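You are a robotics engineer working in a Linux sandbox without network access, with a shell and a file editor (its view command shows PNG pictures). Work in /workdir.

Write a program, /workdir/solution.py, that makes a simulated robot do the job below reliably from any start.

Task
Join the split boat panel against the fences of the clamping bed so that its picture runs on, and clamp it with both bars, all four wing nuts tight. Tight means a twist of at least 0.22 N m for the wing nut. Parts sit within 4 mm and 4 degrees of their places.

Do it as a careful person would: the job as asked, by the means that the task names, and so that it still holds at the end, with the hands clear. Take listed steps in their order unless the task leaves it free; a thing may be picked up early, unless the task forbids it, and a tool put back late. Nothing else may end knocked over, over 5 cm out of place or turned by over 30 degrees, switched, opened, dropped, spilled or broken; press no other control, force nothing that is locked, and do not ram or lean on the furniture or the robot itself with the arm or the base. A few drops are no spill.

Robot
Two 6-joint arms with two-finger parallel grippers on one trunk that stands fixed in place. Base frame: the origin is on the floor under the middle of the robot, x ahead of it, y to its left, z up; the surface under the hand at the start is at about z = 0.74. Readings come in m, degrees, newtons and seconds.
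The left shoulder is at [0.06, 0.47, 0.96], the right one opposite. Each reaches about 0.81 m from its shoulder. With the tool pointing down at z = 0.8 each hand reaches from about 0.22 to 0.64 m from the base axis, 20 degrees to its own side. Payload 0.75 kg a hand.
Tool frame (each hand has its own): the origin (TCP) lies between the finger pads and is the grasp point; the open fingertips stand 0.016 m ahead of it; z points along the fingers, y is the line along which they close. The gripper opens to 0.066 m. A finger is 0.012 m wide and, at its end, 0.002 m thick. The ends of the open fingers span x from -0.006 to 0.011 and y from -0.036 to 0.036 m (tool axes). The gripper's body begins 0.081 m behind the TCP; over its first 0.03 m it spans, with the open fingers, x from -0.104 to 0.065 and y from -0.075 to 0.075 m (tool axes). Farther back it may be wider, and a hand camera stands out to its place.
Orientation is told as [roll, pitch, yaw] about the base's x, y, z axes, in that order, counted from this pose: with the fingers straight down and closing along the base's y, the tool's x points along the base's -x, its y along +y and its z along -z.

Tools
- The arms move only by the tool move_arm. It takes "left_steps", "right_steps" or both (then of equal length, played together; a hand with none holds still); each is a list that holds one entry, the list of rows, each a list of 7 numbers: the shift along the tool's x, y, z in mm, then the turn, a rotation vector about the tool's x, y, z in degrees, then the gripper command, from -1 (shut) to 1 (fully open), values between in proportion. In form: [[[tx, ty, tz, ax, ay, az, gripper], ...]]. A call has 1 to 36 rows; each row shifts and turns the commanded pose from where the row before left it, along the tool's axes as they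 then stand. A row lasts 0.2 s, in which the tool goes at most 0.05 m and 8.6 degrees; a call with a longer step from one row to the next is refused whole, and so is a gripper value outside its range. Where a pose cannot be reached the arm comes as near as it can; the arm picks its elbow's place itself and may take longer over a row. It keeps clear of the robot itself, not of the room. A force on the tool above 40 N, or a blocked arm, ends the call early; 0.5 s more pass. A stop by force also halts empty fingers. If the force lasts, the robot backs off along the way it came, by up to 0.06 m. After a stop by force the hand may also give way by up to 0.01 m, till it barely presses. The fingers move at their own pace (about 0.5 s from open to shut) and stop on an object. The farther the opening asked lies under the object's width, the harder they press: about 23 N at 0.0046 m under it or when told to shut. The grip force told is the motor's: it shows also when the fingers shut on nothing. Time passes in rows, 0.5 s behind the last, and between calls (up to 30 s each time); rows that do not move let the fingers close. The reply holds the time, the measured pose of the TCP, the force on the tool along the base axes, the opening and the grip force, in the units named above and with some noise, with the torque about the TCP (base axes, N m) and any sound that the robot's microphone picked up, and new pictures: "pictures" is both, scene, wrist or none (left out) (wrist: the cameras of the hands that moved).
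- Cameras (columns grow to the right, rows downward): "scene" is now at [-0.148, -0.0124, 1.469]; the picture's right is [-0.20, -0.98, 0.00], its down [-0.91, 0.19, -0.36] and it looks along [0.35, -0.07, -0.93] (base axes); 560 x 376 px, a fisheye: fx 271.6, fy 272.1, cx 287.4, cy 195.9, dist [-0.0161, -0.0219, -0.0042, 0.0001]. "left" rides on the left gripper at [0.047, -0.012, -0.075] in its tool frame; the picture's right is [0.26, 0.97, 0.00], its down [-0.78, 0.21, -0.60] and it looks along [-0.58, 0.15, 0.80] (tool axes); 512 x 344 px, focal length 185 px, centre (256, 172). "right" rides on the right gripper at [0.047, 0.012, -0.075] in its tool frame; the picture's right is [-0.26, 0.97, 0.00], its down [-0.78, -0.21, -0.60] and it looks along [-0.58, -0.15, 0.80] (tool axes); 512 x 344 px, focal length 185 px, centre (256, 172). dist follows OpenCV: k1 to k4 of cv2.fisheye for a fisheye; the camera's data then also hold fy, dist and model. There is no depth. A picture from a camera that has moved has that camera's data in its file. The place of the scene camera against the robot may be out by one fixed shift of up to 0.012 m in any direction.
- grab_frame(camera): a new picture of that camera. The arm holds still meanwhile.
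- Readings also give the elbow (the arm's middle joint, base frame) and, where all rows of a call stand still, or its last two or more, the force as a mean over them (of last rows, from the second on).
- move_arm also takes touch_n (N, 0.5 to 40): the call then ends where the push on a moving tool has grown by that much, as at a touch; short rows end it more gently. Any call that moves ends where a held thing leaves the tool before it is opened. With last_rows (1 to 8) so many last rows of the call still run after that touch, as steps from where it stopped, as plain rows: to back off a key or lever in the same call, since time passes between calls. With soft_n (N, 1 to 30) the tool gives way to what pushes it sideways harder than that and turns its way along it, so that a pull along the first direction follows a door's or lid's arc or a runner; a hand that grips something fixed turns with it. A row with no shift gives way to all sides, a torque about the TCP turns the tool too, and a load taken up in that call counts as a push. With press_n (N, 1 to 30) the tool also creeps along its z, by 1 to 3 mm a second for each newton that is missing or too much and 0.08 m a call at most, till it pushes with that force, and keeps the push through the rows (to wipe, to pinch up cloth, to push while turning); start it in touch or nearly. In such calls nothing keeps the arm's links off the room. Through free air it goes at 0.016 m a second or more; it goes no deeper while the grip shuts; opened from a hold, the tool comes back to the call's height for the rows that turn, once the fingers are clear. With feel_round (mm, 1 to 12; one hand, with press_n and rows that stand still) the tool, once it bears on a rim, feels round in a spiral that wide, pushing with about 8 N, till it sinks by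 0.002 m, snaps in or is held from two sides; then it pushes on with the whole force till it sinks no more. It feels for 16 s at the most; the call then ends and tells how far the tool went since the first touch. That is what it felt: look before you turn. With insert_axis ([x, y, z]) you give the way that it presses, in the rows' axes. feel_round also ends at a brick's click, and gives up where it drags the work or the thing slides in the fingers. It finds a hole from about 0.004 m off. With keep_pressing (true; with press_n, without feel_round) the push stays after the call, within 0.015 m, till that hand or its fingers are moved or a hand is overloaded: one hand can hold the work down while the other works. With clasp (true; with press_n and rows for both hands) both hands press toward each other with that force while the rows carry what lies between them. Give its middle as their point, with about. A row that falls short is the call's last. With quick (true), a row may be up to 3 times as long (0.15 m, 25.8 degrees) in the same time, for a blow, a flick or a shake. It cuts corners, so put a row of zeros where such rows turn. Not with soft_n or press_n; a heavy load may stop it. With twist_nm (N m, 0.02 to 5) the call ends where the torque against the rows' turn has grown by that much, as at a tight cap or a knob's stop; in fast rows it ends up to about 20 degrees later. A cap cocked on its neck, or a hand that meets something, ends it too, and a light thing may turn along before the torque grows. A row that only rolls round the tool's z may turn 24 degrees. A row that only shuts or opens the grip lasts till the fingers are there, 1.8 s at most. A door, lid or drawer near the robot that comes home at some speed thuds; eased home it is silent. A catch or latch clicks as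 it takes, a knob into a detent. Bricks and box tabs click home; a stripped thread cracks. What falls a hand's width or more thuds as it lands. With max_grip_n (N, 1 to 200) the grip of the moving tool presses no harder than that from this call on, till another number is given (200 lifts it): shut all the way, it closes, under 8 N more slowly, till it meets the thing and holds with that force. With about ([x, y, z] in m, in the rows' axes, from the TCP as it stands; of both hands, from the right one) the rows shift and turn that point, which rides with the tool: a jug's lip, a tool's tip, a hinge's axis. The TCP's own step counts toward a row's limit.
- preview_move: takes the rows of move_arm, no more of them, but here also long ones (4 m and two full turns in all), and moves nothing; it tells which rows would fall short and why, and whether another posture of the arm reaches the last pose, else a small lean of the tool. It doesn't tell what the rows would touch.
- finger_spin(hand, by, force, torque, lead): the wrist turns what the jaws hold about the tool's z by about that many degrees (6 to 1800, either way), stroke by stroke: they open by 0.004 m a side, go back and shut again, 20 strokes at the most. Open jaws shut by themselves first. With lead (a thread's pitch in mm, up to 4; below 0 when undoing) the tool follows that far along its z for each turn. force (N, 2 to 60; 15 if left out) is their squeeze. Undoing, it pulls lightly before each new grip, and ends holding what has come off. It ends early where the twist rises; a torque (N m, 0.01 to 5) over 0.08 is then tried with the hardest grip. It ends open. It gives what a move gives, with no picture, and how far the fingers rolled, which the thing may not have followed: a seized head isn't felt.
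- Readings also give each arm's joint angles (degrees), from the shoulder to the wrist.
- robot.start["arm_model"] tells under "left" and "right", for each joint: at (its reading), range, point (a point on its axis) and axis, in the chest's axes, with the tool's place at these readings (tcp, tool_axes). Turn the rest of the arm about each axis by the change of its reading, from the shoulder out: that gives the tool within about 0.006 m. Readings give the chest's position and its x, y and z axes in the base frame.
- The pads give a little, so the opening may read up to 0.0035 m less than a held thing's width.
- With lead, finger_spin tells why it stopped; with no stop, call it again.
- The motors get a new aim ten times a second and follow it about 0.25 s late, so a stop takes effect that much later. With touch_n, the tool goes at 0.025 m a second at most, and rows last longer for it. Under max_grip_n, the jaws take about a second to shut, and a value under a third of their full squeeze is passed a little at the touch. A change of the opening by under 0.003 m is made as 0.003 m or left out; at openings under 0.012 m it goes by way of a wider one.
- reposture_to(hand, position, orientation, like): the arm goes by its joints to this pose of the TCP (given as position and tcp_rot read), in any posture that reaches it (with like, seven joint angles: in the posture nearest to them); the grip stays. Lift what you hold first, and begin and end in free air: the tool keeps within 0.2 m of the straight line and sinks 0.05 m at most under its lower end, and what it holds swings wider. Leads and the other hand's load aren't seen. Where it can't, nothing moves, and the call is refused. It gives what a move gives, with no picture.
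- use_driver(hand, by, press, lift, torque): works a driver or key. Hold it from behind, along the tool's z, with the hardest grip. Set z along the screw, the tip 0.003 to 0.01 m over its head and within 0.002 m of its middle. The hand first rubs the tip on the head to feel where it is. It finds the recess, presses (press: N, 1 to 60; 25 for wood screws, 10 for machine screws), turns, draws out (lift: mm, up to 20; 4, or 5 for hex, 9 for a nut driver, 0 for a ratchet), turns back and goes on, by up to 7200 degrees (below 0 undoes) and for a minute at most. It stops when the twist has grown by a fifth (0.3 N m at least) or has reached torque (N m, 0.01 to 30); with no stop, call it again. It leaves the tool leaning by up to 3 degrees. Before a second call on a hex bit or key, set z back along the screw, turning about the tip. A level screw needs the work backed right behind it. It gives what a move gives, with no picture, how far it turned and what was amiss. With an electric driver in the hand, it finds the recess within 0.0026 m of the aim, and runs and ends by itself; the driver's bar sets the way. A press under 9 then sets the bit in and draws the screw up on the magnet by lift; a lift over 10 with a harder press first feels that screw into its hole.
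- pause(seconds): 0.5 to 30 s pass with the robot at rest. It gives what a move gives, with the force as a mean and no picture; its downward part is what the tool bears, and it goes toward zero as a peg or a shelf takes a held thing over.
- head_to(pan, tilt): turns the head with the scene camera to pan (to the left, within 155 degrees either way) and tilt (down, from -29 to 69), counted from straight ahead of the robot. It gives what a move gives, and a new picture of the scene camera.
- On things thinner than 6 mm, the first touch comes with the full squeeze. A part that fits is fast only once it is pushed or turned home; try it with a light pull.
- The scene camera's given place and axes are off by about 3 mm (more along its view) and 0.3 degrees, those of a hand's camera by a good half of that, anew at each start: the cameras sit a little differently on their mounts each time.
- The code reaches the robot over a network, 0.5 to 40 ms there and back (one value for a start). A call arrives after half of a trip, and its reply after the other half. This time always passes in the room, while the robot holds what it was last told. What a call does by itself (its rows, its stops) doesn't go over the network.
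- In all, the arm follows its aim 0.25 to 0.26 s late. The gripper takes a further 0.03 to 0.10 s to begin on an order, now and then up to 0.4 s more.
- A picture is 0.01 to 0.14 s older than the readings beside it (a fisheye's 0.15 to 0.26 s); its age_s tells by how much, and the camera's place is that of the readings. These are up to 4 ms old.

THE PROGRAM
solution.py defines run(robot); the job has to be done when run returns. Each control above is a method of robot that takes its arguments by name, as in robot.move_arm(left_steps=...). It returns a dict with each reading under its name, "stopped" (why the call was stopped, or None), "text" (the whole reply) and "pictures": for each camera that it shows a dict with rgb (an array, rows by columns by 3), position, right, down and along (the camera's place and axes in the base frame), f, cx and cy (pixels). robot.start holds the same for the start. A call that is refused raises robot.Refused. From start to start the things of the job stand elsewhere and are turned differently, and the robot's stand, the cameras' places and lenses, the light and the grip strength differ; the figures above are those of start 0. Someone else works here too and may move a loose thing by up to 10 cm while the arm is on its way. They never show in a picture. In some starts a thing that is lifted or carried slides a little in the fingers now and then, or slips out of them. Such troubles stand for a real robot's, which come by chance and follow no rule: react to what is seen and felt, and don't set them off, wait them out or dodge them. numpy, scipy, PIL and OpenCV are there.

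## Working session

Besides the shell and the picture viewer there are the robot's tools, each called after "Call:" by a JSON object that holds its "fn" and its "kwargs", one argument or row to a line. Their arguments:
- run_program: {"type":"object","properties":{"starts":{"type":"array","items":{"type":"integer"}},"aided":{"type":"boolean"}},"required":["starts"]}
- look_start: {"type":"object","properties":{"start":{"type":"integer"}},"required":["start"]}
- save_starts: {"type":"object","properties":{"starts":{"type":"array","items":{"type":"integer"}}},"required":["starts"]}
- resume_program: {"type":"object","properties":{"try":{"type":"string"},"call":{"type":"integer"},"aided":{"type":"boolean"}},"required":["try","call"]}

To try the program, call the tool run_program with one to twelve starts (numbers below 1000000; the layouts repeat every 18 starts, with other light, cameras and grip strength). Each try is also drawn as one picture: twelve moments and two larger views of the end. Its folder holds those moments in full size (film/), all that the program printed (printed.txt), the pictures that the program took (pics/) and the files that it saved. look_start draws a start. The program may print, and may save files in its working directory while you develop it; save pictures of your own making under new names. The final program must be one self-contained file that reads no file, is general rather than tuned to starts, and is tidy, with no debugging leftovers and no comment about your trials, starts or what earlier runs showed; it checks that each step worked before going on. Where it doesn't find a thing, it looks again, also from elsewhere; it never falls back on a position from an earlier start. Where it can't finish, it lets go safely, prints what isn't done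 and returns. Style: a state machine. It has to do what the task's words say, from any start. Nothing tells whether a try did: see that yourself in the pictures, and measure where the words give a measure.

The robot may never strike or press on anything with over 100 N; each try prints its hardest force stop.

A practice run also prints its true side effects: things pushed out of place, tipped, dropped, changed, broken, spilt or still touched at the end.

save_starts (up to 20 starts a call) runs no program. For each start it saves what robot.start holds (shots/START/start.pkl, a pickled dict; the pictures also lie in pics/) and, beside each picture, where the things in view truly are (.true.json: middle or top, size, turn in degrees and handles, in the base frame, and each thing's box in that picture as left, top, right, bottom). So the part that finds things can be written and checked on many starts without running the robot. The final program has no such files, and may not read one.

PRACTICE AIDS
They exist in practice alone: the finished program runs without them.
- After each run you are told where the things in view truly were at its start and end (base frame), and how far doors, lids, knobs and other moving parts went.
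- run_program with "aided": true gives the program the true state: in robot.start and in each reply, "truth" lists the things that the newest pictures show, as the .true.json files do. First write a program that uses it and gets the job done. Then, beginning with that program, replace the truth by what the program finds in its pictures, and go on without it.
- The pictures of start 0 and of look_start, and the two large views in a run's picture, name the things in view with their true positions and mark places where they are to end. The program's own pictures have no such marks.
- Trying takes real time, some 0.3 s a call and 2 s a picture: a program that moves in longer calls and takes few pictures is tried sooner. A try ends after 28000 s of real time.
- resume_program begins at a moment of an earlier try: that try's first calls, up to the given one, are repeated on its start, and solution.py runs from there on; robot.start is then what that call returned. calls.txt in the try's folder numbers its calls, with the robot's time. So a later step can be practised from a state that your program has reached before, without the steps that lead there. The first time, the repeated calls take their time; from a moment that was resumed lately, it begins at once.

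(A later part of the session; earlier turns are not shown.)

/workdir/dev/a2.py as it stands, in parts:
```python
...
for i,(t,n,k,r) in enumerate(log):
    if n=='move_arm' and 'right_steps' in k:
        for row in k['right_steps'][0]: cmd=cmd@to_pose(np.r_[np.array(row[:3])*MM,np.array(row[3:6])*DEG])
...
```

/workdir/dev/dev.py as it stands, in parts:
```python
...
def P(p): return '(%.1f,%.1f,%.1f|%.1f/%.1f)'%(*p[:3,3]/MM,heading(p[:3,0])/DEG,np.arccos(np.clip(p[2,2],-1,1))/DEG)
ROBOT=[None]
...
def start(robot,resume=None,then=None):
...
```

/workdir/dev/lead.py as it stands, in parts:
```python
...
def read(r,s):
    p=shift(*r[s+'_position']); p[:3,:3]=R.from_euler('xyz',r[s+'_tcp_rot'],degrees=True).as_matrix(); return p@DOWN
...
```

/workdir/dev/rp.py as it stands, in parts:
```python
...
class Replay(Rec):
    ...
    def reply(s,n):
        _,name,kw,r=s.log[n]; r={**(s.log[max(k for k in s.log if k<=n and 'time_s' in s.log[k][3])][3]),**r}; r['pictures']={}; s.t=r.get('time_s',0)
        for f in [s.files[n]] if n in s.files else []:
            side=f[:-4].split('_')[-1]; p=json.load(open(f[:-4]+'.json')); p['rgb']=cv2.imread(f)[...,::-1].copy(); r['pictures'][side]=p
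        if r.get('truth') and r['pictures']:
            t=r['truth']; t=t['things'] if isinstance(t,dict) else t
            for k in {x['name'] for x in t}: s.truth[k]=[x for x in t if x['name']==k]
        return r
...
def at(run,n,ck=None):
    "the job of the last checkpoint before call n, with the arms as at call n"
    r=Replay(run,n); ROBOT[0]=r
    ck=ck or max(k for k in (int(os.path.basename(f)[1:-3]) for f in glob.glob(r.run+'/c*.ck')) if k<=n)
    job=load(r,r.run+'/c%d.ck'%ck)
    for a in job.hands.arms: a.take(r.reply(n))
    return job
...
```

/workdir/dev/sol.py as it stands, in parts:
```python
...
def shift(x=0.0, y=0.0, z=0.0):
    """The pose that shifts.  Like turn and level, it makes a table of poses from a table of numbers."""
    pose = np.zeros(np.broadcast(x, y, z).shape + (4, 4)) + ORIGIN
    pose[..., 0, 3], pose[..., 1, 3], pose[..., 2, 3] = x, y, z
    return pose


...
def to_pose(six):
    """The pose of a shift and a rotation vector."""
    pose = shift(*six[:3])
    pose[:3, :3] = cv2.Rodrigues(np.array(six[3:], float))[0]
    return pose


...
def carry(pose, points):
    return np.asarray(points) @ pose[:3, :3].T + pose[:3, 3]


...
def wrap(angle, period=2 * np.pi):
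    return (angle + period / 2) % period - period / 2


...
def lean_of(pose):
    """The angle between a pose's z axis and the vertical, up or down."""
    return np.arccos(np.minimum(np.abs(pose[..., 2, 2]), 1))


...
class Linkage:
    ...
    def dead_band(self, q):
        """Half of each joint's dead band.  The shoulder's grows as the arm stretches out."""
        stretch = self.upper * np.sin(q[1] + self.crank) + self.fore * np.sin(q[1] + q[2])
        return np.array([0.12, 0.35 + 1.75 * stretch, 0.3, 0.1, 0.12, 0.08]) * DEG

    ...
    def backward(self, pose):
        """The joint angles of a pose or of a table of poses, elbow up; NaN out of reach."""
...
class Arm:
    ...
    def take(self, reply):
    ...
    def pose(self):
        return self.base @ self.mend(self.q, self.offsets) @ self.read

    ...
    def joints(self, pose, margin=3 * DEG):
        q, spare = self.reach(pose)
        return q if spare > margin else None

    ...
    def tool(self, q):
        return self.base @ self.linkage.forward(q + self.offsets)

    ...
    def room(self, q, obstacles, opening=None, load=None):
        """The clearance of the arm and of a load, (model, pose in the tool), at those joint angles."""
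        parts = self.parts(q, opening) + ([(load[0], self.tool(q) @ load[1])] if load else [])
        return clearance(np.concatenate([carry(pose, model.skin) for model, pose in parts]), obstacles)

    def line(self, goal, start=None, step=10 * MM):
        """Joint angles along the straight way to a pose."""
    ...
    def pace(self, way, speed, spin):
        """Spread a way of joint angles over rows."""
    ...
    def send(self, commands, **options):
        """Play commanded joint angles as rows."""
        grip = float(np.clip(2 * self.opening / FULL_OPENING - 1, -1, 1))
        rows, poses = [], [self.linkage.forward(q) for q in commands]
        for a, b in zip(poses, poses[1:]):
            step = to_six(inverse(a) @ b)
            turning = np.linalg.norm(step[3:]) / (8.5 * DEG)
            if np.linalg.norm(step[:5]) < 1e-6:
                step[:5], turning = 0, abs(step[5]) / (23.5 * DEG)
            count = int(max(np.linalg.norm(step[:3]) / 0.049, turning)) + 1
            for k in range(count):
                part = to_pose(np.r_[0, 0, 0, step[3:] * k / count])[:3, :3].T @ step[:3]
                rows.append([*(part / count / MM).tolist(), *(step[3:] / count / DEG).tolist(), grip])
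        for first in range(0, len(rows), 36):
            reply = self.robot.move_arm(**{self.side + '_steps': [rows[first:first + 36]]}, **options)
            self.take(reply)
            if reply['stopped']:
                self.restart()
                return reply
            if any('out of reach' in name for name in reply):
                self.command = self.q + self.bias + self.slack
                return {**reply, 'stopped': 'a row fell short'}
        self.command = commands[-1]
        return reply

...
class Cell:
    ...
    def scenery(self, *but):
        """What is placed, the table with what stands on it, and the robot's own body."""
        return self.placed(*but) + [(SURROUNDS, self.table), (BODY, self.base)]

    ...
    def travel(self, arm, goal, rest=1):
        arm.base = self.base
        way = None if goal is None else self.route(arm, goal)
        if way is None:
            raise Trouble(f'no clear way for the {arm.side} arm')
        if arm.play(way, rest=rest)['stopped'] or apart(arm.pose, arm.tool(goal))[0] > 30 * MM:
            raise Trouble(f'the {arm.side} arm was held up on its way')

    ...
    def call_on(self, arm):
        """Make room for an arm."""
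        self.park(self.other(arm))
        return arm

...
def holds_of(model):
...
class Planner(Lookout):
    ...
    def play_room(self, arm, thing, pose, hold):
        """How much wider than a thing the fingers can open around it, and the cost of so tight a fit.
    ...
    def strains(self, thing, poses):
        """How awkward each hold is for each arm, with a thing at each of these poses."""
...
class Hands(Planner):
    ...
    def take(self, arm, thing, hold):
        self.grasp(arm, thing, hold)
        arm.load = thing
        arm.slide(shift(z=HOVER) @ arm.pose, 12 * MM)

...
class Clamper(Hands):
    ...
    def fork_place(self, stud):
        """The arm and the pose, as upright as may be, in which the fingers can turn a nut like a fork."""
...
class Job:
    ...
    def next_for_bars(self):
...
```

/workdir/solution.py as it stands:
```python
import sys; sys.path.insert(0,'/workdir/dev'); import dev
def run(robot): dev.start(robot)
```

```bash
cd /workdir/dev; cat > lg.sh <<'E'
# sh dev/lg.sh RUN a b [width]
awk -v a=$2 -v b=$3 '{n=($1=="#")?$2:$1} n+0>0{c=n+0} c>=a&&c<=b' /workdir/runs/$1/out.txt | grep -v ' roll [-]*[12][0-9][0-9] ' | grep -v "^ *# [0-9]* None \['stops so far[^']*'\]$" | uniq | sed 's/; the commanded pose.*//; s/  */ /g' | cut -c1-${4:-190}
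E
cd ..; grep "plan clamp\|identify" runs/041_start76/out.txt | sed 's/  */ /g' | cut -c1-250| head -9; cd dev; cat > q7.py <<'E'
from rp import *
job=at('041_start76',234); H=job.hands
job.next_for_bars()
bar=job.thing; print(P(bar.pose))
holds=holds_of(BAR)
st=H.strains(bar,[bar.pose])[:,0]
for a in (0,1):
    for h in np.argsort(st[a])[:8]:
        arm=H.arms[a]; hold=holds[h]; tool=bar.pose@hold.pose
        q=[arm.joints(tool@shift(z=-b)) for b in (0,APPROACH/3,APPROACH)]+[arm.joints(shift(z=b)@tool) for b in (HOVER/2,HOVER)]
        print(a,h,'%.1f'%st[a,h],'lean %d'%(lean_of(tool)/DEG),H.play_room(arm,bar,bar.pose,hold),[x is not None for x in q],[round(arm.room(q[0],[o],hold.width+.007)/MM,1) for o in H.scenery(bar)] if q[0] is not None else '')
E
python3 - < q7.py
```

```text
 63 125 identify sun(-20.8,-346.5,10.9|86.6/1.2) red(4.2,210.3,10.1|0.0/0.3) whi(4.1,-205.1,10.5|0.0/0.7) spr(4.8,295.0,9.2|0.1/0.7) cla(-156.0,-159.6,11.4|90.0/2.6) cla(-186.0,216.4,8.9|108.4/11.6) win(-91.8,-409.9,3.3|-21.7/124.9) win(70.8,-339.7,9
 182 346 plan clamping bar (-156.0,-159.6,11.4|90.0/2.6) 4.2 r w26 2>0 (-55.0,0.0,79.0|90.0/0.0)
 182 346 plan clamping bar (-186.0,216.4,8.9|108.4/11.6) 12.1 r w26 47>50 (-55.0,0.0,79.0|90.0/0.0)
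 188 362 identify cla(-186.6,214.7,9.0|108.2/12.0)
 188 362 plan clamping bar (-156.0,-159.6,11.4|90.0/2.6) 4.2 r w26 2>0 (-55.0,0.0,79.0|90.0/0.0)
 188 362 plan clamping bar (-186.6,214.7,9.0|108.2/12.0) inf 
 193 377 identify cla(-156.2,-160.5,10.6|90.2/1.3)
 193 377 plan clamping bar (-156.2,-160.5,10.6|90.2/1.3) 4.2 r w26 1>0 (-55.0,0.0,79.0|90.0/0.0)
 193 377 plan clamping bar (-186.6,214.7,9.0|108.2/12.0) inf 
(-186.9,214.8,9.0|108.1/11.9)
0 145 0.2 lean 12 (0, inf) [True, True, True, True, True] [np.float64(6.3), 30.0, 30.0, 30.0, 30.0, 30.0, 30.0, 30.0, 30.0, 30.0, np.float64(17.9), np.float64(0.0)]
0 93 0.2 lean 12 (0, inf) [True, True, True, True, True] [np.float64(11.0), 30.0, 30.0, 30.0, 30.0, 30.0, 30.0, 30.0, 30.0, 30.0, np.float64(16.9), np.float64(-2.1)]
0 41 0.2 lean 12 (0, inf) [True, True, True, True, True] [np.float64(10.3), 30.0, 30.0, 30.0, 30.0, 30.0, 30.0, 30.0, 30.0, 30.0, np.float64(15.9), np.float64(-3.1)]
0 15 0.2 lean 12 (0, inf) [True, True, True, True, True] [np.float64(9.3), 30.0, 30.0, 30.0, 30.0, 30.0, 30.0, 30.0, 30.0, 30.0, np.float64(14.9), np.float64(-4.1)]
0 67 0.2 lean 12 (0, inf) [True, True, True, True, True] [np.float64(8.3), 30.0, 30.0, 30.0, 30.0, 30.0, 30.0, 30.0, 30.0, 30.0, np.float64(13.9), np.float64(-5.1)]
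0 119 0.2 lean 12 (0, inf) [True, True, True, True, True] [np.float64(7.3), 30.0, 30.0, 30.0, 30.0, 30.0, 30.0, 30.0, 30.0, 30.0, np.float64(12.9), np.float64(-8.5)]
0 171 0.2 lean 12 (0, inf) [True, True, True, True, True] [np.float64(6.3), 30.0, 30.0, 30.0, 30.0, 30.0, 30.0, 30.0, 30.0, 30.0, np.float64(11.9), np.float64(-13.2)]
0 143 0.3 lean 11 (0, inf) [True, True, True, True, True] [np.float64(6.7), 30.0, 30.0, 30.0, 30.0, 30.0, 30.0, 30.0, 30.0, 30.0, np.float64(18.0), np.float64(0.9)]
1 147 0.3 lean 19 (0, inf) [True, True, True, True, True] [np.float64(6.5), 30.0, 30.0, 30.0, 30.0, 30.0, 30.0, 30.0, 30.0, 30.0, np.float64(17.2), np.float64(-0.4)]
1 95 0.3 lean 19 (0, inf) [True, True, True, True, True] [np.float64(10.6), 30.0, 30.0, 30.0, 30.0, 30.0, 30.0, 30.0, 30.0, 30.0, np.float64(16.2), np.float64(-4.4)]
1 43 0.4 lean 19 (0, inf) [True, True, True, True, True] [np.float64(9.6), 30.0, 30.0, 30.0, 30.0, 30.0, 30.0, 30.0, 30.0, 30.0, np.float64(15.2), np.float64(-5.4)]
1 145 0.4 lean 12 (0, inf) [True, True, True, True, True] [np.float64(6.3), 30.0, 30.0, 30.0, 30.0, 30.0, 30.0, 30.0, 30.0, 30.0, np.float64(17.9), np.float64(0.0)]
1 146 0.4 lean 19 (0, inf) [True, True, True, True, True] [np.float64(6.5), 30.0, 30.0, 30.0, 30.0, 30.0, 30.0, 30.0, 30.0, 30.0, np.float64(17.2), np.float64(-1.2)]
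1 45 0.5 lean 28 (0, inf) [True, True, True, True, True] [np.float64(9.1), np.float64(28.9), 30.0, 30.0, 30.0, 30.0, 30.0, 30.0, 30.0, 30.0, np.float64(14.7), np.float64(-7.4)]
1 19 0.5 lean 28 (0, inf) [True, True, True, True, True] [np.float64(8.1), 30.0, 30.0, 30.0, 30.0, 30.0, 30.0, 30.0, 30.0, 30.0, np.float64(13.7), np.float64(-8.7)]
1 97 0.5 lean 28 (0, inf) [True, True, True, True, True] [np.float64(10.1), np.float64(25.1), np.float64(25.2), 30.0, 30.0, 30.0, 30.0, 30.0, 30.0, 30.0, np.float64(15.7), np.float64(-2.8)]
```

```bash
cd /workdir; grep -l "preview_move" dev/*.py *.py runs/*/solution.py 2>/dev/null | head; grep -h -i "itself\|robot's own\|fell short\|fall short\|out of reach" runs/03[2-9]*/out.txt runs/03[2-9]*/printed.txt runs/031*/out.txt 2>/dev/null | sed 's/[0-9.]\+/N/g' | cut -c1-220 | sort | uniq -c | sort -rn | head -12; ls runs | tail -40 | tr '\n' ' '
```

```text
dev/e1.py
runs/003_start0/solution.py
runs/032_start69/solution.py
runs/033_start69/solution.py
runs/034_start69/solution.py
      4 N [N, N, N] [N, N, N, N, -N, N, -N] [('left hand out of reach, approached as far as the arm can', "row N (row N: the arm would meet the robot's body; short by N m and N degrees)")]
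      1 r N right hand would fall short: row N, N, N, N (row N: the arm would meet the robot's body; short by N m and N degrees; no clear posture reaches the last pose from here; it does with the tool turned by [N, N, N] degrees
      1 r N right hand would fall short: row N, N, N (row N: the arm would meet the robot's body; short by N m and N degrees; no clear posture reaches the last pose from here; it does with the tool turned by [-N, N, -N] degrees 
      1 r -N right hand would fall short: row N, N, N, N (row N: the arm would meet the robot's body; short by N m and N degrees; no clear posture reaches the last pose from here; it does with the tool turned by [N, N, N] degree
      1 r -N right hand would fall short: row N, N, N (row N: the arm would meet the robot's body; short by N m and N degrees; no clear posture reaches the last pose from here; it does with the tool turned by [-N, N, -N] degrees
      1 left hand would fall short: row N (row N: joint N at its end (N is at the shoulder); short by N m and N degrees; no clear posture reaches the last pose from here; it does with the tool turned by [-N, N, N] degrees about 
030_start41 031_start54 031_start55 031_start57 031_start58 031_start59 031_start61 031_start62 031_start63 031_start65 031_start66 031_start68 031_start69 032_start69 033_start69 034_start69 035_start69 037_start68 038_start0 038_start1 038_start2 038_start3 038_start4 038_start5 038_start6 038_start7 038_start8 039_start62 040_start74 040_start78 041_start76 041_start80 041_start81 041_start82 041_start84 041_start85 041_start86 041_start87 041_start88 041_start89 
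```

View /workdir/runs/041_start76/film.png

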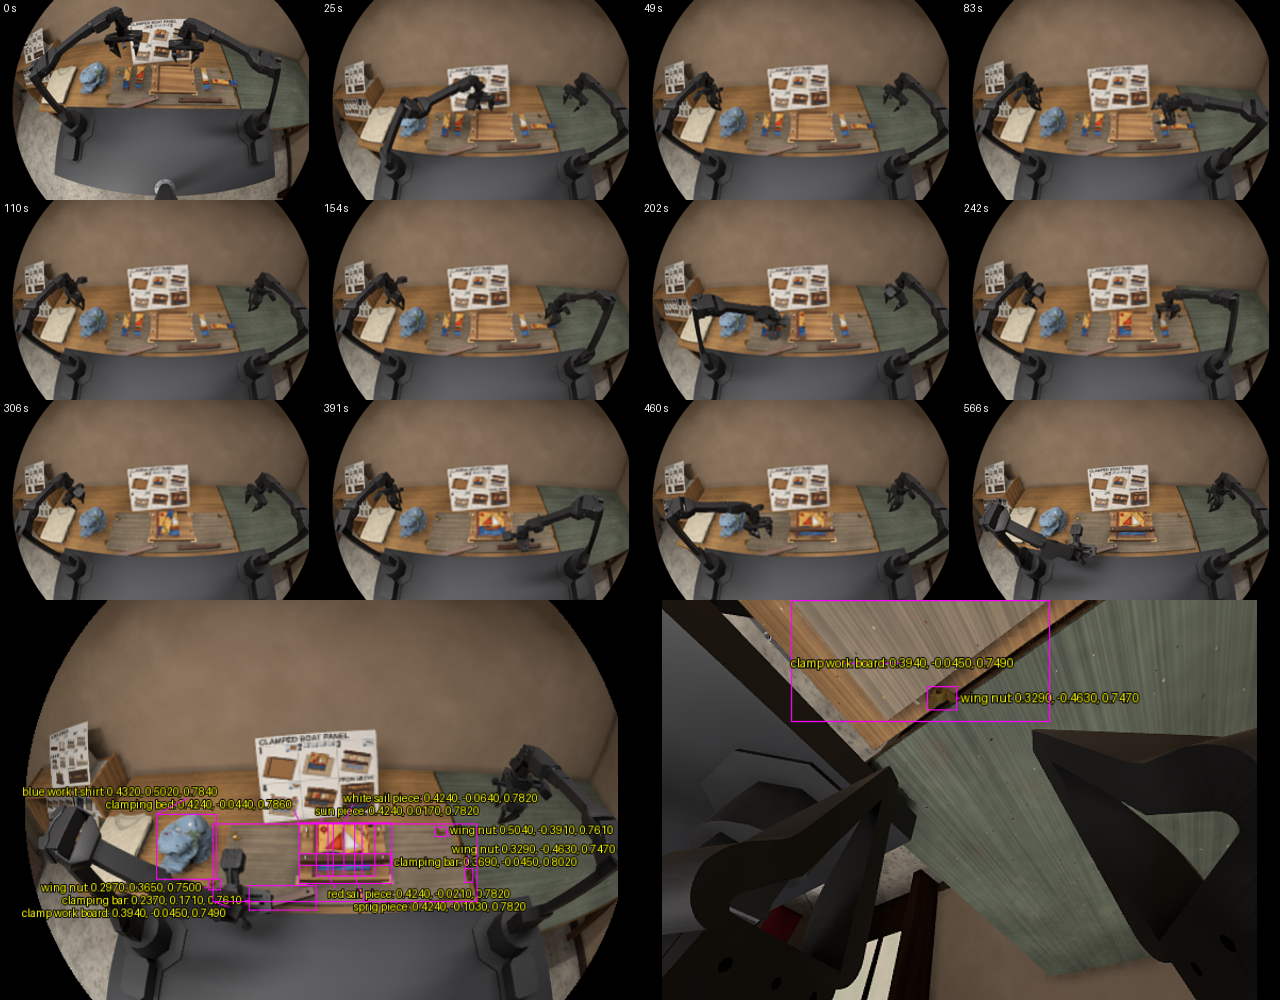

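```bash
cd /workdir; for r in 80 86 84; do grep -n "^ *# [0-9]* stopped" runs/041_start$r/out.txt | grep "40 N (" | cut -c1-60; done; sh dev/lg.sh 041_start87 280 292 170;  echo; sh dev/lg.sh 041_start87 905 925 130; echo; sh dev/lg.sh 041_start88 64 75 200; echo;  sh dev/lg.sh 041_start84 606 616 150
```

```text
159:   # 300 stopped in row 3 (right hand): the force on the
242:   # 353 stopped in row 4 (left hand): the force on the 
177:   # 300 stopped in row 3 (left hand): the force on the 
393:   # 613 stopped in row 4 (left hand): the force on the 
 282 500 identify win(-62.6,373.3,9.4|-30.7/89.8)
 282 500 plan wing nut (-62.6,373.3,9.4|-30.7/89.8) 10.8 l w42 39>25 (-150.0,195.0,3.8|180.0/24.0) ; r w18 0>0 (-55.0,115.0,69.0|-105.0/0.0)
 282 500 plan wing nut (52.1,407.6,6.9|-170.5/137.0) 19.2 l skew w42 8>29 (0.0,330.0,9.3|-60.0/90.0) ; l w42 30>35 (-150.0,195.0,3.8|-90.0/24.0) ; r w18 0>0 (-55.0,115.0,
 282 500 plan wing nut (-62.6,373.3,9.4|-30.7/89.8) 10.8 l w42 39>25 (-150.0,195.0,3.8|180.0/24.0) ; r w18 0>0 (-55.0,115.0,69.0|-105.0/0.0)
 284 507 track wing nut (-63.1,372.4,10.0|-30.9/90.6) s0.85 n117 TRUE (47,416,-4|-169/118) (62,-222,9|41/90) (-72,362,9|-30/90) (-57,-391,9|-179/90)
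 285 509 settle [-0.53 -2.19 1.71] 0.1
 286 510 settle [ 0.07 -0.44 0.09] 0.3
 290 519 register [ 2.22 0.09 -0.07 0.03 -0.21 -0.02] s0.77 n58
 290 519 grip change [ 0.02 -0.71 2.09 0.2 33.08 -1.23] s0.64 n97 w 40.8 (-152.7,190.5,35.7|-179.0/56.5) TRUE (47,416,-4|-169/118) (62,-222,9|41/90) (-154,202,40|179/22) 
Trouble: the left arm cannot go that way.
 290 519 recover s0.64 n97

 905 1567 roll 4 -> 89.0 lead 0.7 tw 0.04 [ 59.51 121.45 85.61] w 26.8
 906 1568 roll 4 -> 93.0 lead 0.7 tw 0.02 [ 58.96 121.54 84.18] w 26.8
 907 1569 roll 4 -> 97.0 lead 0.7 tw 0.02 [ 58.07 120.83 85.33] w 26.8
 908 1570 roll 4 -> 101.0 lead 0.7 tw 0.01 [ 58.2 121.44 84.01] w 26.8
 909 1571 roll 4 -> 105.1 lead 0.6 tw 0.05 [ 57.7 121.63 84.32] w 27.2
 910 1572 roll 4 -> 109.1 lead 0.6 tw 0.04 [ 58.4 120.61 85.01] w 26.8
 911 1573 roll 4 -> 113.1 lead 0.6 tw 0.06 [ 58.34 121.31 84.29] w 26.8
 912 1574 roll 4 -> 116.9 lead 0.8 tw 0.03 [ 59.32 121.04 87.1 ] w 26.8
 913 1575 roll 4 -> 121.1 lead 0.6 tw 0.08 [ 58.22 121.83 84.2 ] w 26.8
 914 1576 roll 4 -> 125.0 lead 0.7 tw 0.03 [ 58.2 121.61 84.71] w 26.8
 915 1577 roll 4 -> 129.1 lead 0.6 tw 0.03 [ 59.68 121.73 86.47] w 26.8
 916 1578 roll 4 -> 132.9 lead 0.8 tw 0.03 [ 60.28 122.02 89.08] w 26.8
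 917 1578 roll 4 -> 136.9 lead 0.8 tw 0.00 [ 58.63 120.64 79.84] w 26.8
 918 1580 roll 4 -> 140.9 lead 0.8 tw 0.05 [ 58.9 120.01 79.75] w 26.8
Trouble: the fingers have closed on the wings of a nut.
 923 1586 recover s0.44 n55

 64 127 fits (57.1,-309.9,9.7|-179.6/0.4) s0.67 w0.83 (5.3,293.9,9.3|-3.9/1.1) s0.32 w0.32
 64 127 fits (5.0,210.1,9.8|0.3/0.3) s0.72 w1.07 (-6.9,-237.5,10.5|-2.0/0.1) s0.31 w0.31
 64 127 fits (-6.6,-236.1,10.3|4.8/0.7) s0.72 w1.05 (5.4,293.9,9.5|-2.4/0.9) s0.40 w0.34
 64 127 fits (5.2,295.5,9.3|0.2/0.7) s0.77 w0.92 (5.7,296.1,9.9|-178.3/2.6) s0.21 w-0.07
 64 127 fits (-155.2,160.1,9.7|89.9/0.2) s0.85 w1.22 (-206.5,-140.8,3.7|88.7/92.0) s0.69 w0.99
 64 127 fits (-206.5,-140.8,3.7|88.7/92.0) s0.69 w0.99 (-207.9,-140.5,2.9|88.3/10.6) s0.52 w0.72
 64 127 identify sun(57.1,-309.9,9.7|-179.6/0.4) red(5.0,210.1,9.8|0.3/0.3) whi(-6.6,-236.1,10.3|4.8/0.7) spr(5.2,295.5,9.3|0.2/0.7) cla(-155.2,160.1,9.7|89.9/0.2) cla(-206.5,-140.8,3.7|88.7/92.0) win
 64 127 plan sun piece (57.1,-309.9,9.7|-179.6/0.4) 5.8 r w41 9>10 (-4.8,50.5,30.0|0.0/0.0)
 66 152 track sun piece (56.4,-310.4,9.7|-179.5/0.6) s0.61 n227 TRUE (57,-305,10|90/0)
 69 155 settle [ 1.1 -0.86 1.99] 0.4
 71 157 settle [-0.28 0.88 -2.06] 0.5
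Trouble: no clear way for the right arm.
 73 160 recover s0.61 n227
 74 169 dip from [ 72.69 -308.67 40.64] asked 9.7 got [ 63.64 -309.7 11.49] F [-18.5 -2.5 4.7] w 41.0
 74 169 let go (48.9,-310.4,12.2|-179.4/2.4)

 606 1067 register [-0.19 -0.65 1.3 -0. 0.07 0.25] s0.59 n160
 606 1067 grip change [ 0.54 -0.18 -0.91 0.01 0.17 -0.15] s0.35 n44 w 17.3 (54.2,116.3,85.5|-15.0/1.1) TRUE (58,114,97|164/0) (-57,-114,72|-131/0) (-5
 607 1068 settle [-0.13 -0.72 0. ] 0.3
 608 1068 register [-0.64 -0.24 0.44 0. 0.12 -0.03] s0.70 n144
 608 1068 grip change [-0.23 -0.14 0.37 -0.21 0.03 0.06] s0.43 n62 w 17.3 (55.5,114.3,74.4|-15.2/0.0) TRUE (58,112,87|164/1) (-57,-114,72|-131/0) (-52
 612 1073 aimed [ 0.57 -0.47 -0.66]
 # 613 stopped in row 4 (left hand): the force on the tool passed its limit at 40 N (the readings are from after the stop)
 613 1074 dip from [ 55.31 115.51 70.22] asked 63.0 got [ 55.44 115.52 68.42] F [-7.7 9.8 -3.1] w 17.3
 614 1076 guide asked (55.4,115.5,65.4|-74.6/0.5) got (56.1,115.7,67.0|-74.7/0.4) F [-11.7 10.3 4.7] tw 0.04
 615 1078 dip from [ 56.07 115.74 67.05] asked 74.0 got [ 56.05 115.78 67.13] F [ 17.8 -16.8 -4.2] w 17.3
 616 1078 dip from [ 56.05 115.78 67.13] asked 67.0 got [ 56.05 115.78 67.13] F [ 16.9 -15.7 -4.1] w 17.3
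 616 1078 let go (56.0,115.8,67.1|-74.6/0.5)
```

```bash
cd /workdir; sh dev/lg.sh 041_start80 296 304 150; echo; sh dev/lg.sh 041_start80 350 357 150; echo; sh dev/lg.sh 041_start86 296 304 150; echo; sh dev/lg.sh 041_start87 848 900 130 | head -48; sh dev/lg.sh 041_start88 74 96 200 | grep -v "fits\|settle"
```

```text
 296 529 dip from [56.6 2.04 80.71] asked 63.0 got [54.93 -0.06 61.34] F [-20. -11. 1.2] w 25.3
 297 530 roll 2 -> 116.9 lead 1.1 tw 0.39 [ 54.97 -15.63 66.27] w 25.3
 298 531 roll -4 -> 115.3 lead -1.4 tw -0.19 [ 54.73 -15.89 62.27] w 25.3
 299 532 roll 2 -> 115.8 lead 0.2 tw 0.11 [ 53.78 -16.77 62.54] w 25.3
 # 300 stopped in row 3 (right hand): the force on the tool passed its limit at 40 N (the readings are from after the stop)
 300 534 dip from [54.23 -1.37 56.12] asked 60.0 got [53.82 -2.03 53.11] F [-6.6 -3.3 -2.7] w 25.3
 301 534 register [-1.14 -0.77 0.6 -0.02 -0.29 -0.13] s0.76 n147
 302 534 register [-1.11 -0.6 0.56 0.05 -0.2 -0.15] s0.72 n372
 302 534 grip change [ 0.69 0.15 -0.25 0.14 0.27 0.12] s0.52 n202 w 25.3 (55.0,-0.5,62.9|90.0/2.0) TRUE (54,-2,63|-90/2) (-54,1,50|-90/0)
 303 536 guide asked (55.0,0.0,50.0|90.0/0.0) got (55.4,0.3,50.5|90.1/0.2) F [-21.8 -12.7 6. ] tw 0.05
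 304 536 dip from [55.38 0.29 40.46] asked 38.0 got [55.97 0.92 40.48] F [-21.9 -13.4 8.3] w 25.0
 304 536 let go (56.0,0.9,50.5|90.0/0.3)

 352 624 aimed [-0.33 0.27 0.06]
 # 353 stopped in row 4 (left hand): the force on the tool passed its limit at 40 N (the readings are from after the stop)
 353 626 dip from [-54.3 113.83 73.42] asked 63.0 got [-55.51 115.05 65.12] F [ 6.2 -7.1 0.4] w 17.3
 354 628 guide asked (-55.5,115.1,62.1|-29.9/0.9) got (-55.5,114.4,65.0|-29.8/0.7) F [ 12.6 -14.1 0.2] tw 0.02
 355 629 dip from [-55.45 114.45 64.98] asked 72.0 got [-55.58 114.49 64.99] F [ 6.9 -7.5 -7.3] w 17.3
 356 630 dip from [-55.58 114.49 64.99] asked 65.0 got [-55.58 114.49 64.99] F [ 5.9 -8.1 -6.4] w 17.3
 356 630 let go (-55.6,114.5,65.0|-29.9/0.7)

 296 541 settle [ 0.89 -0.5 0.36] 0.2
 297 542 settle [ 0.58 -0.76 -0.17] 0.3
 298 544 let go (-149.1,124.1,16.4|90.0/35.7)
 # 300 stopped in row 3 (left hand): the force on the tool passed its limit at 40 N (the readings are from after the stop)
 304 557 track clamping bar (-56.5,0.1,50.1|-89.7/0.2) s0.84 n159 TRUE (-159,125,10|91/180) (-56,0,50|-90/0)

 848 1494 roll 4 -> -8.0 lead 1.5 tw 0.38 [ 58.15 116.52 73.22] w 29.2
 849 1495 roll 4 -> -4.3 lead 1.8 tw 0.37 [ 58.33 116.47 73.24] w 29.2
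 850 1496 roll 4 -> -0.3 lead 1.9 tw 0.40 [ 58.44 116.27 73.04] w 29.2
 851 1497 roll 4 -> 3.5 lead 2.0 tw 0.38 [ 58.45 116.08 73.14] w 29.2
 852 1498 roll 4 -> 7.8 lead 1.7 tw 0.42 [ 58.54 115.97 72.94] w 29.2
 853 1499 roll 4 -> 11.6 lead 2.0 tw 0.39 [ 58.31 115.86 73.15] w 29.2
 854 1500 roll 4 -> 15.6 lead 1.9 tw 0.46 [ 58.4 115.67 73.25] w 29.2
 855 1501 roll 4 -> 19.4 lead 2.2 tw 0.45 [ 58.51 115.57 73.25] w 29.2
 856 1502 roll 4 -> 23.7 lead 1.8 tw 0.42 [ 58.38 115.34 73.25] w 29.2
 857 1503 roll 4 -> 27.5 lead 2.0 tw 0.43 [ 58.48 115.37 73.16] w 29.2
 858 1504 roll 4 -> 31.6 lead 1.9 tw 0.40 [ 58.34 115.16 73.27] w 29.2
 859 1505 roll 4 -> 35.7 lead 1.8 tw 0.39 [ 58.61 114.66 73.48] w 28.8
 860 1506 roll 4 -> 39.6 lead 1.9 tw 0.37 [ 58.56 114.54 73.46] w 28.8
 861 1507 roll 4 -> 43.4 lead 2.1 tw 0.46 [ 58.56 114.33 73.36] w 28.8
 862 1508 roll 4 -> 47.4 lead 2.1 tw 0.48 [ 58.34 114.1 73.46] w 28.8
 863 1509 roll 4 -> 48.9 lead 4.7 tw 1.08 [ 58.22 114.09 73.47] w 28.8
 864 1510 roll -42 -> 11.8 lead -0.3 tw 0.02 [ 57.05 115.62 72.72] w 28.0
 865 1511 TURNED (55, 115) 12
 867 1515 register [ 0.03 -1.13 -0.05 -0.22 -0.19 -0.05] s0.53 n307
 867 1515 wings (55.1,-115.2,62.3|21.6/0.4) s0.85 lean 0 right TRUE (54,116,72|52/0) (-54,-115,72|-142/0) (-56,115,72|-104/0) (56,
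 869 1521 settle [ 0.36 -1.12 0.42] 0.4
 872 1524 settle [-0.74 -0.93 0.15] 0.4
 # 874 stopped in row 10 (right hand): the torque grew by the amount asked
 875 1528 roll 4 -> 57.6 lead 3.1 tw 0.72 [ 54.39 -116.31 71.64] w 28.4
 876 1529 roll -42 -> 19.3 lead -0.7 tw -0.02 [ 55.02 -116.49 71.63] w 28.0
 877 1530 TURNED (55, -115) 11
 879 1536 register [-0.03 1.12 1.66 0.09 0.02 -0.29] s0.43 n223
 879 1536 wings (57.3,114.7,63.6|51.5/1.5) s0.86 lean 3 right TRUE (55,115,72|52/0) (-55,-114,72|-142/0) (-55,116,72|-104/0) (55,-
 885 1546 settle [0.13 0.46 3.82] 0.4
 888 1549 settle [1.51 0.43 0.35] 0.2
 # 890 stopped in row 9 (right hand): the torque grew by the amount asked
 895 1557 roll 4 -> 49.3 lead 0.4 tw 0.02 [ 60.92 119.53 88.5 ] w 26.8
 896 1558 roll 4 -> 52.9 lead 0.8 tw 0.02 [ 61.34 119.96 89.69] w 26.8
 897 1559 roll 4 -> 57.1 lead 0.6 tw -0.00 [ 60.8 120.36 85.61] w 26.8
 898 1560 roll 4 -> 61.1 lead 0.6 tw -0.01 [ 59.89 120.79 87.62] w 26.8
 899 1561 roll 4 -> 65.1 lead 0.6 tw 0.03 [ 59.43 120.99 84.01] w 26.8
 900 1562 roll 4 -> 68.9 lead 0.8 tw 0.02 [ 59.66 120.83 88.49] w 26.8
 74 169 dip from [ 72.69 -308.67 40.64] asked 9.7 got [ 63.64 -309.7 11.49] F [-18.5 -2.5 4.7] w 41.0
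 74 169 let go (48.9,-310.4,12.2|-179.4/2.4)
 79 184 bench moved (0.4,0.5,0.3|-0.2/0.4) s0.60 n329 now [523.94 -91.06] [0.523, -0.095, 0.786]
 85 196 identify sun(48.7,-310.8,10.9|-179.4/0.9)
 85 196 plan sun piece (48.7,-310.8,10.9|-179.4/0.9) 5.7 r w41 9>10 (-4.8,44.5,30.0|0.0/0.0)
 87 207 track sun piece (48.6,-311.2,10.8|-179.3/0.9) s0.61 n219 TRUE (49,-306,10|90/0)
 # 92 stopped in row 3 (right hand): the held thing left the tool
Trouble: the right arm was stopped: stopped in row 3 (right hand): the held thing left the tool
 92 213 recover s0.61 n219
 95 219 bench moved (-0.5,-0.7,-0.2|0.2/0.0) s0.48 n220 now [523.46 -91.78] [0.523, -0.095, 0.786]
```

```bash
cd /workdir/dev; cat > q8.py <<'E'
from rp import *
job=at('041_start87',879); H=job.hands; r=ROBOT[0]; arm=H.arms[1]
for n in range(879,897):
    _,name,kw,rep=r.log[n]
    if name!='move_arm': continue
    arm.take(r.reply(n)); rows=np.array(kw['right_steps'][0])
    print(n,len(rows),'sum',rows[:,:6].sum(0),'tips',carry(arm.pose,FINGERTIPS)/MM,'q',arm.q/DEG,'F',arm.force,'tw %.2f'%arm.twist,str(rep['stopped'])[:20])
print(H.bed_distance, [ (a.side,lean_of(p)/DEG) for a,p in [H.fork_place(s) for s in STUDS]])
E
python3 - < q8.py
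```

```text
880 17 sum [  0.08  -2.34 -25.23   3.45  -0.69 130.08] tips [ 55.37 114.97 116.83] q [47.24 59.28 26.91 -2.27 87.45 -7.62] F [15.9 17.4  0.7] tw 0.02 None
881 2 sum [10.06  1.16 40.14 -0.92  3.11  0.44] tips [ 53.82 113.64 103.17] q [47.06 59.53 28.99 -1.7  85.91 -7.29] F [3.  3.8 4.4] tw 0.05 None
882 2 sum [-2.92  1.64 -4.46  0.4  -0.58 -0.57] tips [ 53.77 114.73  98.34] q [47.24 60.08 28.84 -2.   85.58 -7.38] F [8.7 8.8 1.7] tw -0.03 None
883 2 sum [ -6.85  -4.17 -33.48   0.18  -3.05   0.38] tips [ 55.58 115.86 115.41] q [47.19 57.93 29.88 -1.98 85.07 -7.39] F [17.7 19.6  0.3] tw -0.04 None
884 2 sum [ 9.66  2.34 35.61 -0.52  3.56 -0.07] tips [ 52.94 114.62  99.61] q [47.2  60.73 27.3  -1.76 86.9  -7.38] F [-16.2 -18.6  -1.4] tw -0.03 None
885 2 sum [ -5.79  -2.93 -29.52   0.7   -2.93   0.04] tips [ 54.86 115.42 108.88] q [47.17 59.17 28.66 -1.9  85.88 -7.35] F [18.5 20.8  0.6] tw -0.03 None
886 4 sum [10.11  3.29 63.05 -0.42  2.99 -0.25] tips [ 56.74 115.46  71.77] q [47.13 60.96 32.19 -2.14 80.91 -7.4 ] F [4.  4.4 5.2] tw -0.01 None
887 2 sum [-2.66  3.36 -4.1  -0.32 -0.41 -0.16] tips [ 54.77 115.86  69.3 ] q [47.11 62.02 30.54 -1.65 82.28 -7.34] F [-10.1 -10.    0.5] tw -0.00 None
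888 2 sum [ -7.3   -2.53 -28.5    0.77  -2.87  -0.11] tips [ 57.61 117.07  73.49] q [47.14 62.12 29.57 -2.04 82.49 -7.56] F [ 5.8  5.2 -5. ] tw -0.06 None
889 1 sum [ 3.36 -0.35 12.79 -0.21  1.22  0.15] tips [ 57.2  117.05  67.89] q [47.16 62.09 30.71 -2.04 81.38 -7.6 ] F [17.7 18.7  0. ] tw 0.04 None
890 15 sum [  0.    0.    0.    0.    0.  118.6] tips [ 54.72 113.77  64.59] q [47.14 62.21 31.04 -2.09 82.02 45.46] F [-3.   0.3  5. ] tw -0.05 stopped in row 9 (ri
891 2 sum [1.61 1.9  4.62 0.86 0.85 0.05] tips [ 54.69 113.81  64.47] q [47.13 64.51 26.48 -2.06 85.27 45.19] F [-21.5 -24.6   1. ] tw -0.07 None
892 2 sum [ -7.35   6.27 -35.48  -2.41  -2.5    0.31] tips [ 55.05 113.49  64.64] q [47.14 64.18 27.1  -2.23 84.85 45.52] F [ 6.7  6.1 -7.5] tw 0.01 None
893 2 sum [-0.54  2.69 -5.89 -0.64 -0.2   0.02] tips [ 56.51 114.14  68.36] q [47.15 63.81 27.13 -2.41 84.67 45.02] F [ -3.1  -6.6 -11.5] tw 0.19 None
894 1 sum [ 2.8  -5.25 17.54  1.35  1.02 -0.18] tips [ 58.19 115.02  75.89] q [47.14 63.51 26.32 -2.53 85.21 44.76] F [ -8.7 -11.2  -2. ] tw 0.12 None
895 2 sum [0. 0. 0. 0. 0. 4.] tips [ 61.7  120.69  90.64] q [47.22 63.12 24.37 -2.37 85.6  49.25] F [-14.8 -16.6  -2.1] tw 0.02 None
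896 2 sum [0. 0. 0. 0. 0. 4.] tips [ 62.13 121.12  91.83] q [47.21 63.32 23.76 -2.34 85.9  52.91] F [-4.3 -4.9  1.6] tw 0.02 None
0.42610685881740085 [('right', np.float64(0.0)), ('right', np.float64(0.0)), ('right', np.float64(4.000000000000042)), ('right', np.float64(0.0))]
```

```bash
cd /workdir/dev; cat > band.py <<'E'
from rp import *
def samples(run):
    ck=max(int(os.path.basename(f)[1:-3]) for f in glob.glob('/workdir/runs/%s/c*.ck'%run))
    job=at(run,ck); r=ROBOT[0]; out=[]
    for arm in job.hands.arms:
        L=arm.linkage; cmd=None; prev=None
        for n in sorted(r.log):
            _,name,kw,rep=r.log[n]
            if name!='move_arm' or arm.side+'_steps' not in kw: continue
            arm.take(rep); q=arm.q.copy(); rows=np.array(kw[arm.side+'_steps'][0])
            if rep['stopped']: cmd=arm.read.copy(); prev=None; lastq=q; continue
            if cmd is None: cmd=arm.read.copy(); lastq=q; continue
            for row in rows: cmd=cmd@to_pose(np.r_[row[:3]*MM,row[3:6]*DEG])
            lead=wrap(L.backward(cmd)-q); mv=q-lastq; lastq=q
            if prev is not None and np.abs(mv[:5]).max()<6*DEG and carry(arm.pose,FINGERTIPS)[2]>0.09:
                for j in range(5):
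                    if abs(mv[j])>0.2*DEG and abs(prev[1][j])>0.2*DEG and abs(prev[1][j])<6*DEG and mv[j]*prev[1][j]<0:
                        stretch=L.upper*np.sin(q[1]+L.crank)+L.fore*np.sin(q[1]+q[2])
                        out.append((arm.side=='right',j,stretch,(lead[j]-prev[0][j])*np.sign(mv[j])/2/DEG,L.dead_band(q)[j]/DEG,abs(mv[j])/DEG,n,len(rows)))
            prev=(lead,mv)
    return np.array(out)
if __name__=='__main__':
  for s in (80,81,82,84,85,86,87,88,89):
    S=samples('041_start%d'%s); line='%d '%s
    for a in (0,1):
        for j in (0,1,2):
            x=S[(S[:,0]==a)&(S[:,1]==j)]
            line+=' %s%d n%2d %s'%('LR'[a],j,len(x),'%.2f %.2f %.2f'%tuple(np.percentile(x[:,3]/x[:,4],(25,50,75))) if len(x) else '-')
    print(line)
    if s==87:
        x=S[(S[:,0]==1)&(S[:,1]==1)]; print(x[np.argsort(x[:,2])][:,2:])
E
python3 - < band.py
```

```text
80  L0 n 1 0.56 0.56 0.56 L1 n 5 0.73 0.93 1.06 L2 n 8 -1.02 -0.06 0.87 R0 n 2 -0.04 0.31 0.66 R1 n 3 0.92 1.00 1.02 R2 n 3 -0.36 -0.01 0.24
81  L0 n 1 0.48 0.48 0.48 L1 n 5 0.99 0.99 1.01 L2 n 6 -1.05 -0.20 0.23 R0 n 2 0.83 0.86 0.89 R1 n 8 0.53 0.82 0.87 R2 n 5 -0.82 0.90 1.12
82  L0 n 3 0.85 1.05 1.05 L1 n11 0.79 0.84 0.96 L2 n 5 -0.62 0.04 0.80 R0 n 0 - R1 n 7 0.82 0.85 0.87 R2 n 4 -0.40 0.42 1.28
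84  L0 n 1 1.21 1.21 1.21 L1 n 7 0.63 0.70 0.76 L2 n 7 -1.66 -0.65 0.02 R0 n 2 0.35 0.36 0.36 R1 n 4 0.87 0.96 1.06 R2 n 1 1.04 1.04 1.04
85  L0 n 0 - L1 n 0 - L2 n 0 - R0 n 2 0.59 0.69 0.79 R1 n19 0.73 0.81 0.90 R2 n16 -0.59 0.26 1.09
86  L0 n 0 - L1 n13 0.69 0.73 0.88 L2 n 5 -0.49 -0.31 0.24 R0 n 2 0.42 0.44 0.46 R1 n 8 0.81 0.90 0.92 R2 n 1 1.06 1.06 1.06
87  L0 n 0 - L1 n 0 - L2 n 0 - R0 n 2 0.60 0.74 0.89 R1 n18 0.73 0.83 0.92 R2 n13 -1.10 0.06 1.36
[[  0.47   1.12   1.17   0.88 762.     1.  ]
 [  0.53   1.     1.28   0.46 384.     2.  ]
 [  0.53   1.17   1.28   0.63 516.     2.  ]
 [  0.53   1.19   1.28   0.67 543.     2.  ]
 [  0.53   1.     1.29   1.61 515.     3.  ]
 [  0.53   1.03   1.29   0.85 383.     1.  ]
 [  0.58   1.14   1.36   2.47 946.     3.  ]
 [  0.58   1.13   1.36   0.58 815.     2.  ]
 [  0.58   1.28   1.36   0.98 814.     2.  ]
 [  0.58   1.28   1.37   0.71 665.     2.  ]
 [  0.58   1.16   1.37   0.7  816.     2.  ]
 [  0.58   0.98   1.37   2.88 664.     3.  ]
 [  0.58   1.23   1.37   0.92 933.     2.  ]
 [  0.58   0.9    1.37   2.59 932.     2.  ]
 [  0.59   0.46   1.37   2.15 883.     2.  ]
 [  0.59   0.98   1.38   1.56 885.     2.  ]
 [  0.59   1.43   1.38   0.25 881.     2.  ]
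 [  0.59   0.58   1.38   2.8  884.     2.  ]]
88  L0 n 1 0.22 0.22 0.22 L1 n 7 0.77 0.87 0.94 L2 n11 -0.93 0.11 0.65 R0 n 1 0.79 0.79 0.79 R1 n 7 0.83 0.86 0.93 R2 n 3 0.66 0.82 1.44
89  L0 n 0 - L1 n 0 - L2 n 0 - R0 n 4 0.31 0.39 0.64 R1 n15 0.79 0.83 0.93 R2 n12 -0.74 0.30 0.74
```

```bash
cd /workdir/dev; ls ../runs/041_start87/c8*.ck; cat > exp1.py <<'E'
from dev import *
import dev
CFG={}
def play(self, way, speed=40 * MM, spin=8 * DEG, rest=0, touching=False, **options):
    began, expected, commands = self.q, self.q, [self.command]
    qs=self.pace(way, speed, spin)
    if len(qs)<CFG['least']: qs=np.linspace(self.q,qs[-1],CFG['least']+1)[1:]
    if CFG['ease']: 
        u=np.linspace(0,1,len(qs)+1)[1:]; qs=self.q+np.outer(np.sin(u*np.pi/2),qs[-1]-self.q)
    if CFG['take']:
        moves=np.abs(qs[-1]-self.q)>0.03*DEG
        commands.append(np.where(moves,self.q+self.bias+CFG['take']*np.sign(qs[-1]-self.q)*self.linkage.dead_band(self.q),self.command))
    for q in qs:
        moves = np.abs(q - expected) > 0.03 * DEG
        self.slack = np.where(moves, np.sign(q - expected) * self.linkage.dead_band(q), self.slack)
        expected = np.where(moves, q, expected)
        commands.append(np.where(moves, q + self.bias + self.slack, commands[-1]))
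    reply = self.send(commands + commands[-1:] * rest, **options)
    if not touching and not reply['stopped']:
        lead, band, moved = self.command - self.q, self.linkage.dead_band(self.q), np.abs(self.q - began)
        shown = np.where(moved > np.minimum(band, 0.3 * DEG), lead - self.slack, np.clip(self.bias, lead - band, lead + band))
        self.bias = self.bias + (shown - self.bias) * (1 if moved.max() > 10 * DEG else 0.7)
    CFG['lead']=(self.command-self.q)/DEG
    return reply
def then(job):
    H=job.hands; dev.VERBOSE=False
    for stud in ((55,115),(-55,-115)):
        arm,place=H.fork_place(stud); H.call_on(arm); home=shift(z=.06)@place
        H.travel(arm,arm.joints(home,0),rest=2)
        for cfg in [dict(least=1,take=0,ease=0),dict(least=2,take=.8,ease=0),dict(least=3,take=.8,ease=0),dict(least=3,take=.8,ease=1),dict(least=5,take=.8,ease=0),dict(least=4,take=0,ease=0)]:
            CFG.update(cfg); rng=np.random.default_rng(1); errs=[]; leads=[]
            for k in range(16):
                goal=shift(*rng.uniform(-5,5,3)*MM)@home; q0=arm.q.copy()
                play(arm,arm.line(goal),12*MM,rest=1); errs.append((arm.pose-goal)[:3,3]/MM); leads.append(CFG['lead'][:3]*np.sign(arm.q-q0)[:3])
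            e=np.linalg.norm(errs,axis=1)[2:]
            print(stud,cfg,'err med %.1f rms %.1f max %.1f'%(np.median(e),np.sqrt(np.mean(e**2)),e.max()),np.sqrt(np.mean(np.square(errs[2:]),0)),'lead',np.mean(leads,0),'band',arm.linkage.dead_band(arm.q)[:3]/DEG)
E
cat > /workdir/solution.py <<'E'
import sys; sys.path.insert(0,'/workdir/dev'); import dev, exp1
def run(robot): dev.start(robot,resume=('041_start87',877),then=exp1.then)
E
```

```text
../runs/041_start87/c810.ck
../runs/041_start87/c865.ck
../runs/041_start87/c877.ck
```

Call:
{"fn": "resume_program", "kwargs": {
  "try": "041_start87",
  "call": 877,
  "aided": true
}}

```text
start 87: the program ran to its end; ended at 1530 s after 0 calls; force stops 0; side effects: none; picture: runs/042_start87/film.png
truly, at the start (base frame, m): sun piece middle [0.585, -0.505, 0.762], turned 4.0 degrees; red sail piece middle [0.478, 0.066, 0.762], turned -90.0 degrees; white sail piece middle [0.421, -0.395, 0.762], turned 23.0 degrees; sprig piece middle [0.576, 0.172, 0.762], turned -108.0 degrees; clamping bar middle [0.319, 0.087, 0.762], turned 91.0 degrees; clamping bar middle [0.318, -0.305, 0.762], turned -90.0 degrees; wing nut middle [0.475, 0.27, 0.75], turned -169.0 degrees; wing nut middle [0.532, -0.367, 0.761], turned 41.0 degrees; wing nut middle [0.401, 0.218, 0.761], turned -31.0 degrees; wing nut middle [0.412, -0.535, 0.761], turned -179.0 degrees; clamping bed middle [0.473, -0.145, 0.786], turned -90.0 degrees; clamp work board middle [0.443, -0.145, 0.749], turned -90.0 degrees; blue work t-shirt middle [0.482, 0.402, 0.784], its own corners (two of the hem, then the upper outer ends) [[0.576, 0.41, 0.744], [0.472, 0.383, 0.742], [0.563, 0.531, 0.752], [0.551, 0.343, 0.741]], the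 middle of its top edge [0.372, 0.434, 0.744], 12% lying open; clamp leaflet middle [0.742, -0.125, 0.873], turned -82.0 degrees
truly, at the end (base frame, m): sun piece middle [0.429, -0.086, 0.782], turned -90.0 degrees; red sail piece middle [0.429, -0.123, 0.782], turned -90.0 degrees; white sail piece middle [0.429, -0.166, 0.782], turned -90.0 degrees; sprig piece middle [0.429, -0.205, 0.782], turned -90.0 degrees; clamping bar middle [0.485, -0.148, 0.802], turned -90.0 degrees; clamping bar middle [0.373, -0.147, 0.802], turned -90.0 degrees; wing nut middle [0.484, -0.032, 0.824], turned 52.0 degrees; wing nut middle [0.374, -0.261, 0.824], turned -142.0 degrees; wing nut middle [0.374, -0.031, 0.824], turned -104.0 degrees; wing nut middle [0.484, -0.262, 0.824], turned 21.0 degrees; clamping bed middle [0.429, -0.147, 0.786], turned -90.0 degrees; clamp work board middle [0.399, -0.147, 0.749], turned -90.0 degrees; blue work t-shirt middle [0.482, 0.402, 0.784], its own corners (two of the hem, then the upper outer ends) [[0.576, 0.41, 0.744], [0.472, 0.383, 0.742], [0.563, 0.531, 0.752], [0.551, 0.343, 0.741]], the middle of its top edge [0.372, 0.434, 0.744], 12% lying open; clamp leaflet middle [0.742, -0.125, 0.873], turned -82.0 degrees; folded work t-shirt middle [0.463, 0.746, 0.769], turned -89.0 degrees; folded work t-shirt middle [0.48, 0.751, 0.749], turned -91.0 degrees
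```

```bash
cd /workdir; ls runs | tail -3; tail -15 runs/042_start87/out.txt 2>/dev/null | cut -c1-220; tail -5 runs/042_start87/printed.txt | cut -c1-220; cat dev/rec.py
```

```text
041_start88
041_start89
042_start87
Traceback (most recent call last):
  File "/workdir/dev/rec.py", line 21, in recorded
    try: yield r
         ^^^^^^^
  File "/workdir/dev/dev.py", line 70, in start
    (then or Job.run)(job)
    ~~~~~~~~~~~~~~~~~^^^^^
  File "/workdir/dev/exp1.py", line 29, in then
    H.travel(arm,arm.joints(home,0),rest=2)
    ~~~~~~~~^^^^^^^^^^^^^^^^^^^^^^^^^^^^^^^
  File "/workdir/dev/sol.py", line 1163, in travel
    raise Trouble(f'no clear way for the {arm.side} arm')
sol.Trouble: no clear way for the right arm
real 0 cpu 2
"dev-only: records everything that passes between the program and the robot"
import pickle, cv2, numpy as np, sys, contextlib, traceback, time
class Rec:
    def __init__(s,robot):
        s._r=robot; s.start=robot.start; s.Refused=robot.Refused; s.log=[]; s.tag=''; s.n=0; s.t=0; s.truth={}
    def __getattr__(s,name):
        f=getattr(s._r,name)
        def g(**kw):
            r=f(**kw); s.n+=1; s.log.append((s.n,name,kw,{k:v for k,v in r.items() if k not in('pictures','text')}))
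            if r.get('truth') and r.get('pictures'):
                t=r['truth']; t=t['things'] if isinstance(t,dict) else t
                for n in {x['name'] for x in t}: s.truth[n]=[x for x in t if x['name']==n]
            odd=[l for l in r.get('text','').split('\n') if l and not l.startswith(('left','right','chest','head p','time_s','pictures','taken'))]
            if odd or r.get('stopped'): print('   #',s.n,r.get('stopped'),odd)
            if 'time_s' in r: s.t=r['time_s']
            return r
        return g
@contextlib.contextmanager
def recorded(robot):
    r=Rec(robot); r.extra={}; old=sys.stdout; sys.stdout=open('out.txt','w',buffering=1); t=time.time()
    try: yield r
    except Exception: traceback.print_exc(file=sys.stdout)
    finally:
        print('real',round(time.time()-t),'cpu',round(time.process_time()))
        sys.stdout=old; pickle.dump((None,r.log,r.extra),open('log.pkl','wb'))
def things(rep,name):
    t=rep['truth']; t=t['things'] if isinstance(t,dict) else t
    return [x for x in t if x['name']==name]
def precal(c,run):
    "dev shortcut: reuse the calibration of an earlier run of the same start"
    k=pickle.load(open('/workdir/runs/%s/log.pkl'%run,'rb'))[2]; c.set_base(k['base'])
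    for a,(o,m) in zip(c.arms,k['arms']): a.offsets,a.mount=o,m
import copyreg, io
class _P(pickle.Pickler):
    def persistent_id(s,o):
        import sol
        if isinstance(o,Rec): return 'robot'
        for k,m in models().items():
            if o is m: return k
def models():
    import sol
    return dict(NUT=sol.NUT,BAR=sol.BAR,BENCH=sol.BENCH,SURROUNDS=sol.SURROUNDS,**{n:m for n,(m,_) in sol.PIECES.items()})
class _U(pickle.Unpickler):
    def persistent_load(s,k): return s.robot if k=='robot' else models()[k]
def save(o,robot,name):
    with open(name+'.ck','wb') as f: _P(f).dump(o)
def load(robot,path):
    with open(path,'rb') as f: u=_U(f); u.robot=robot; o=u.load()
    if hasattr(o,'hands') and not hasattr(o.hands,'table'): o.hands.table=np.eye(4)
    return o
```

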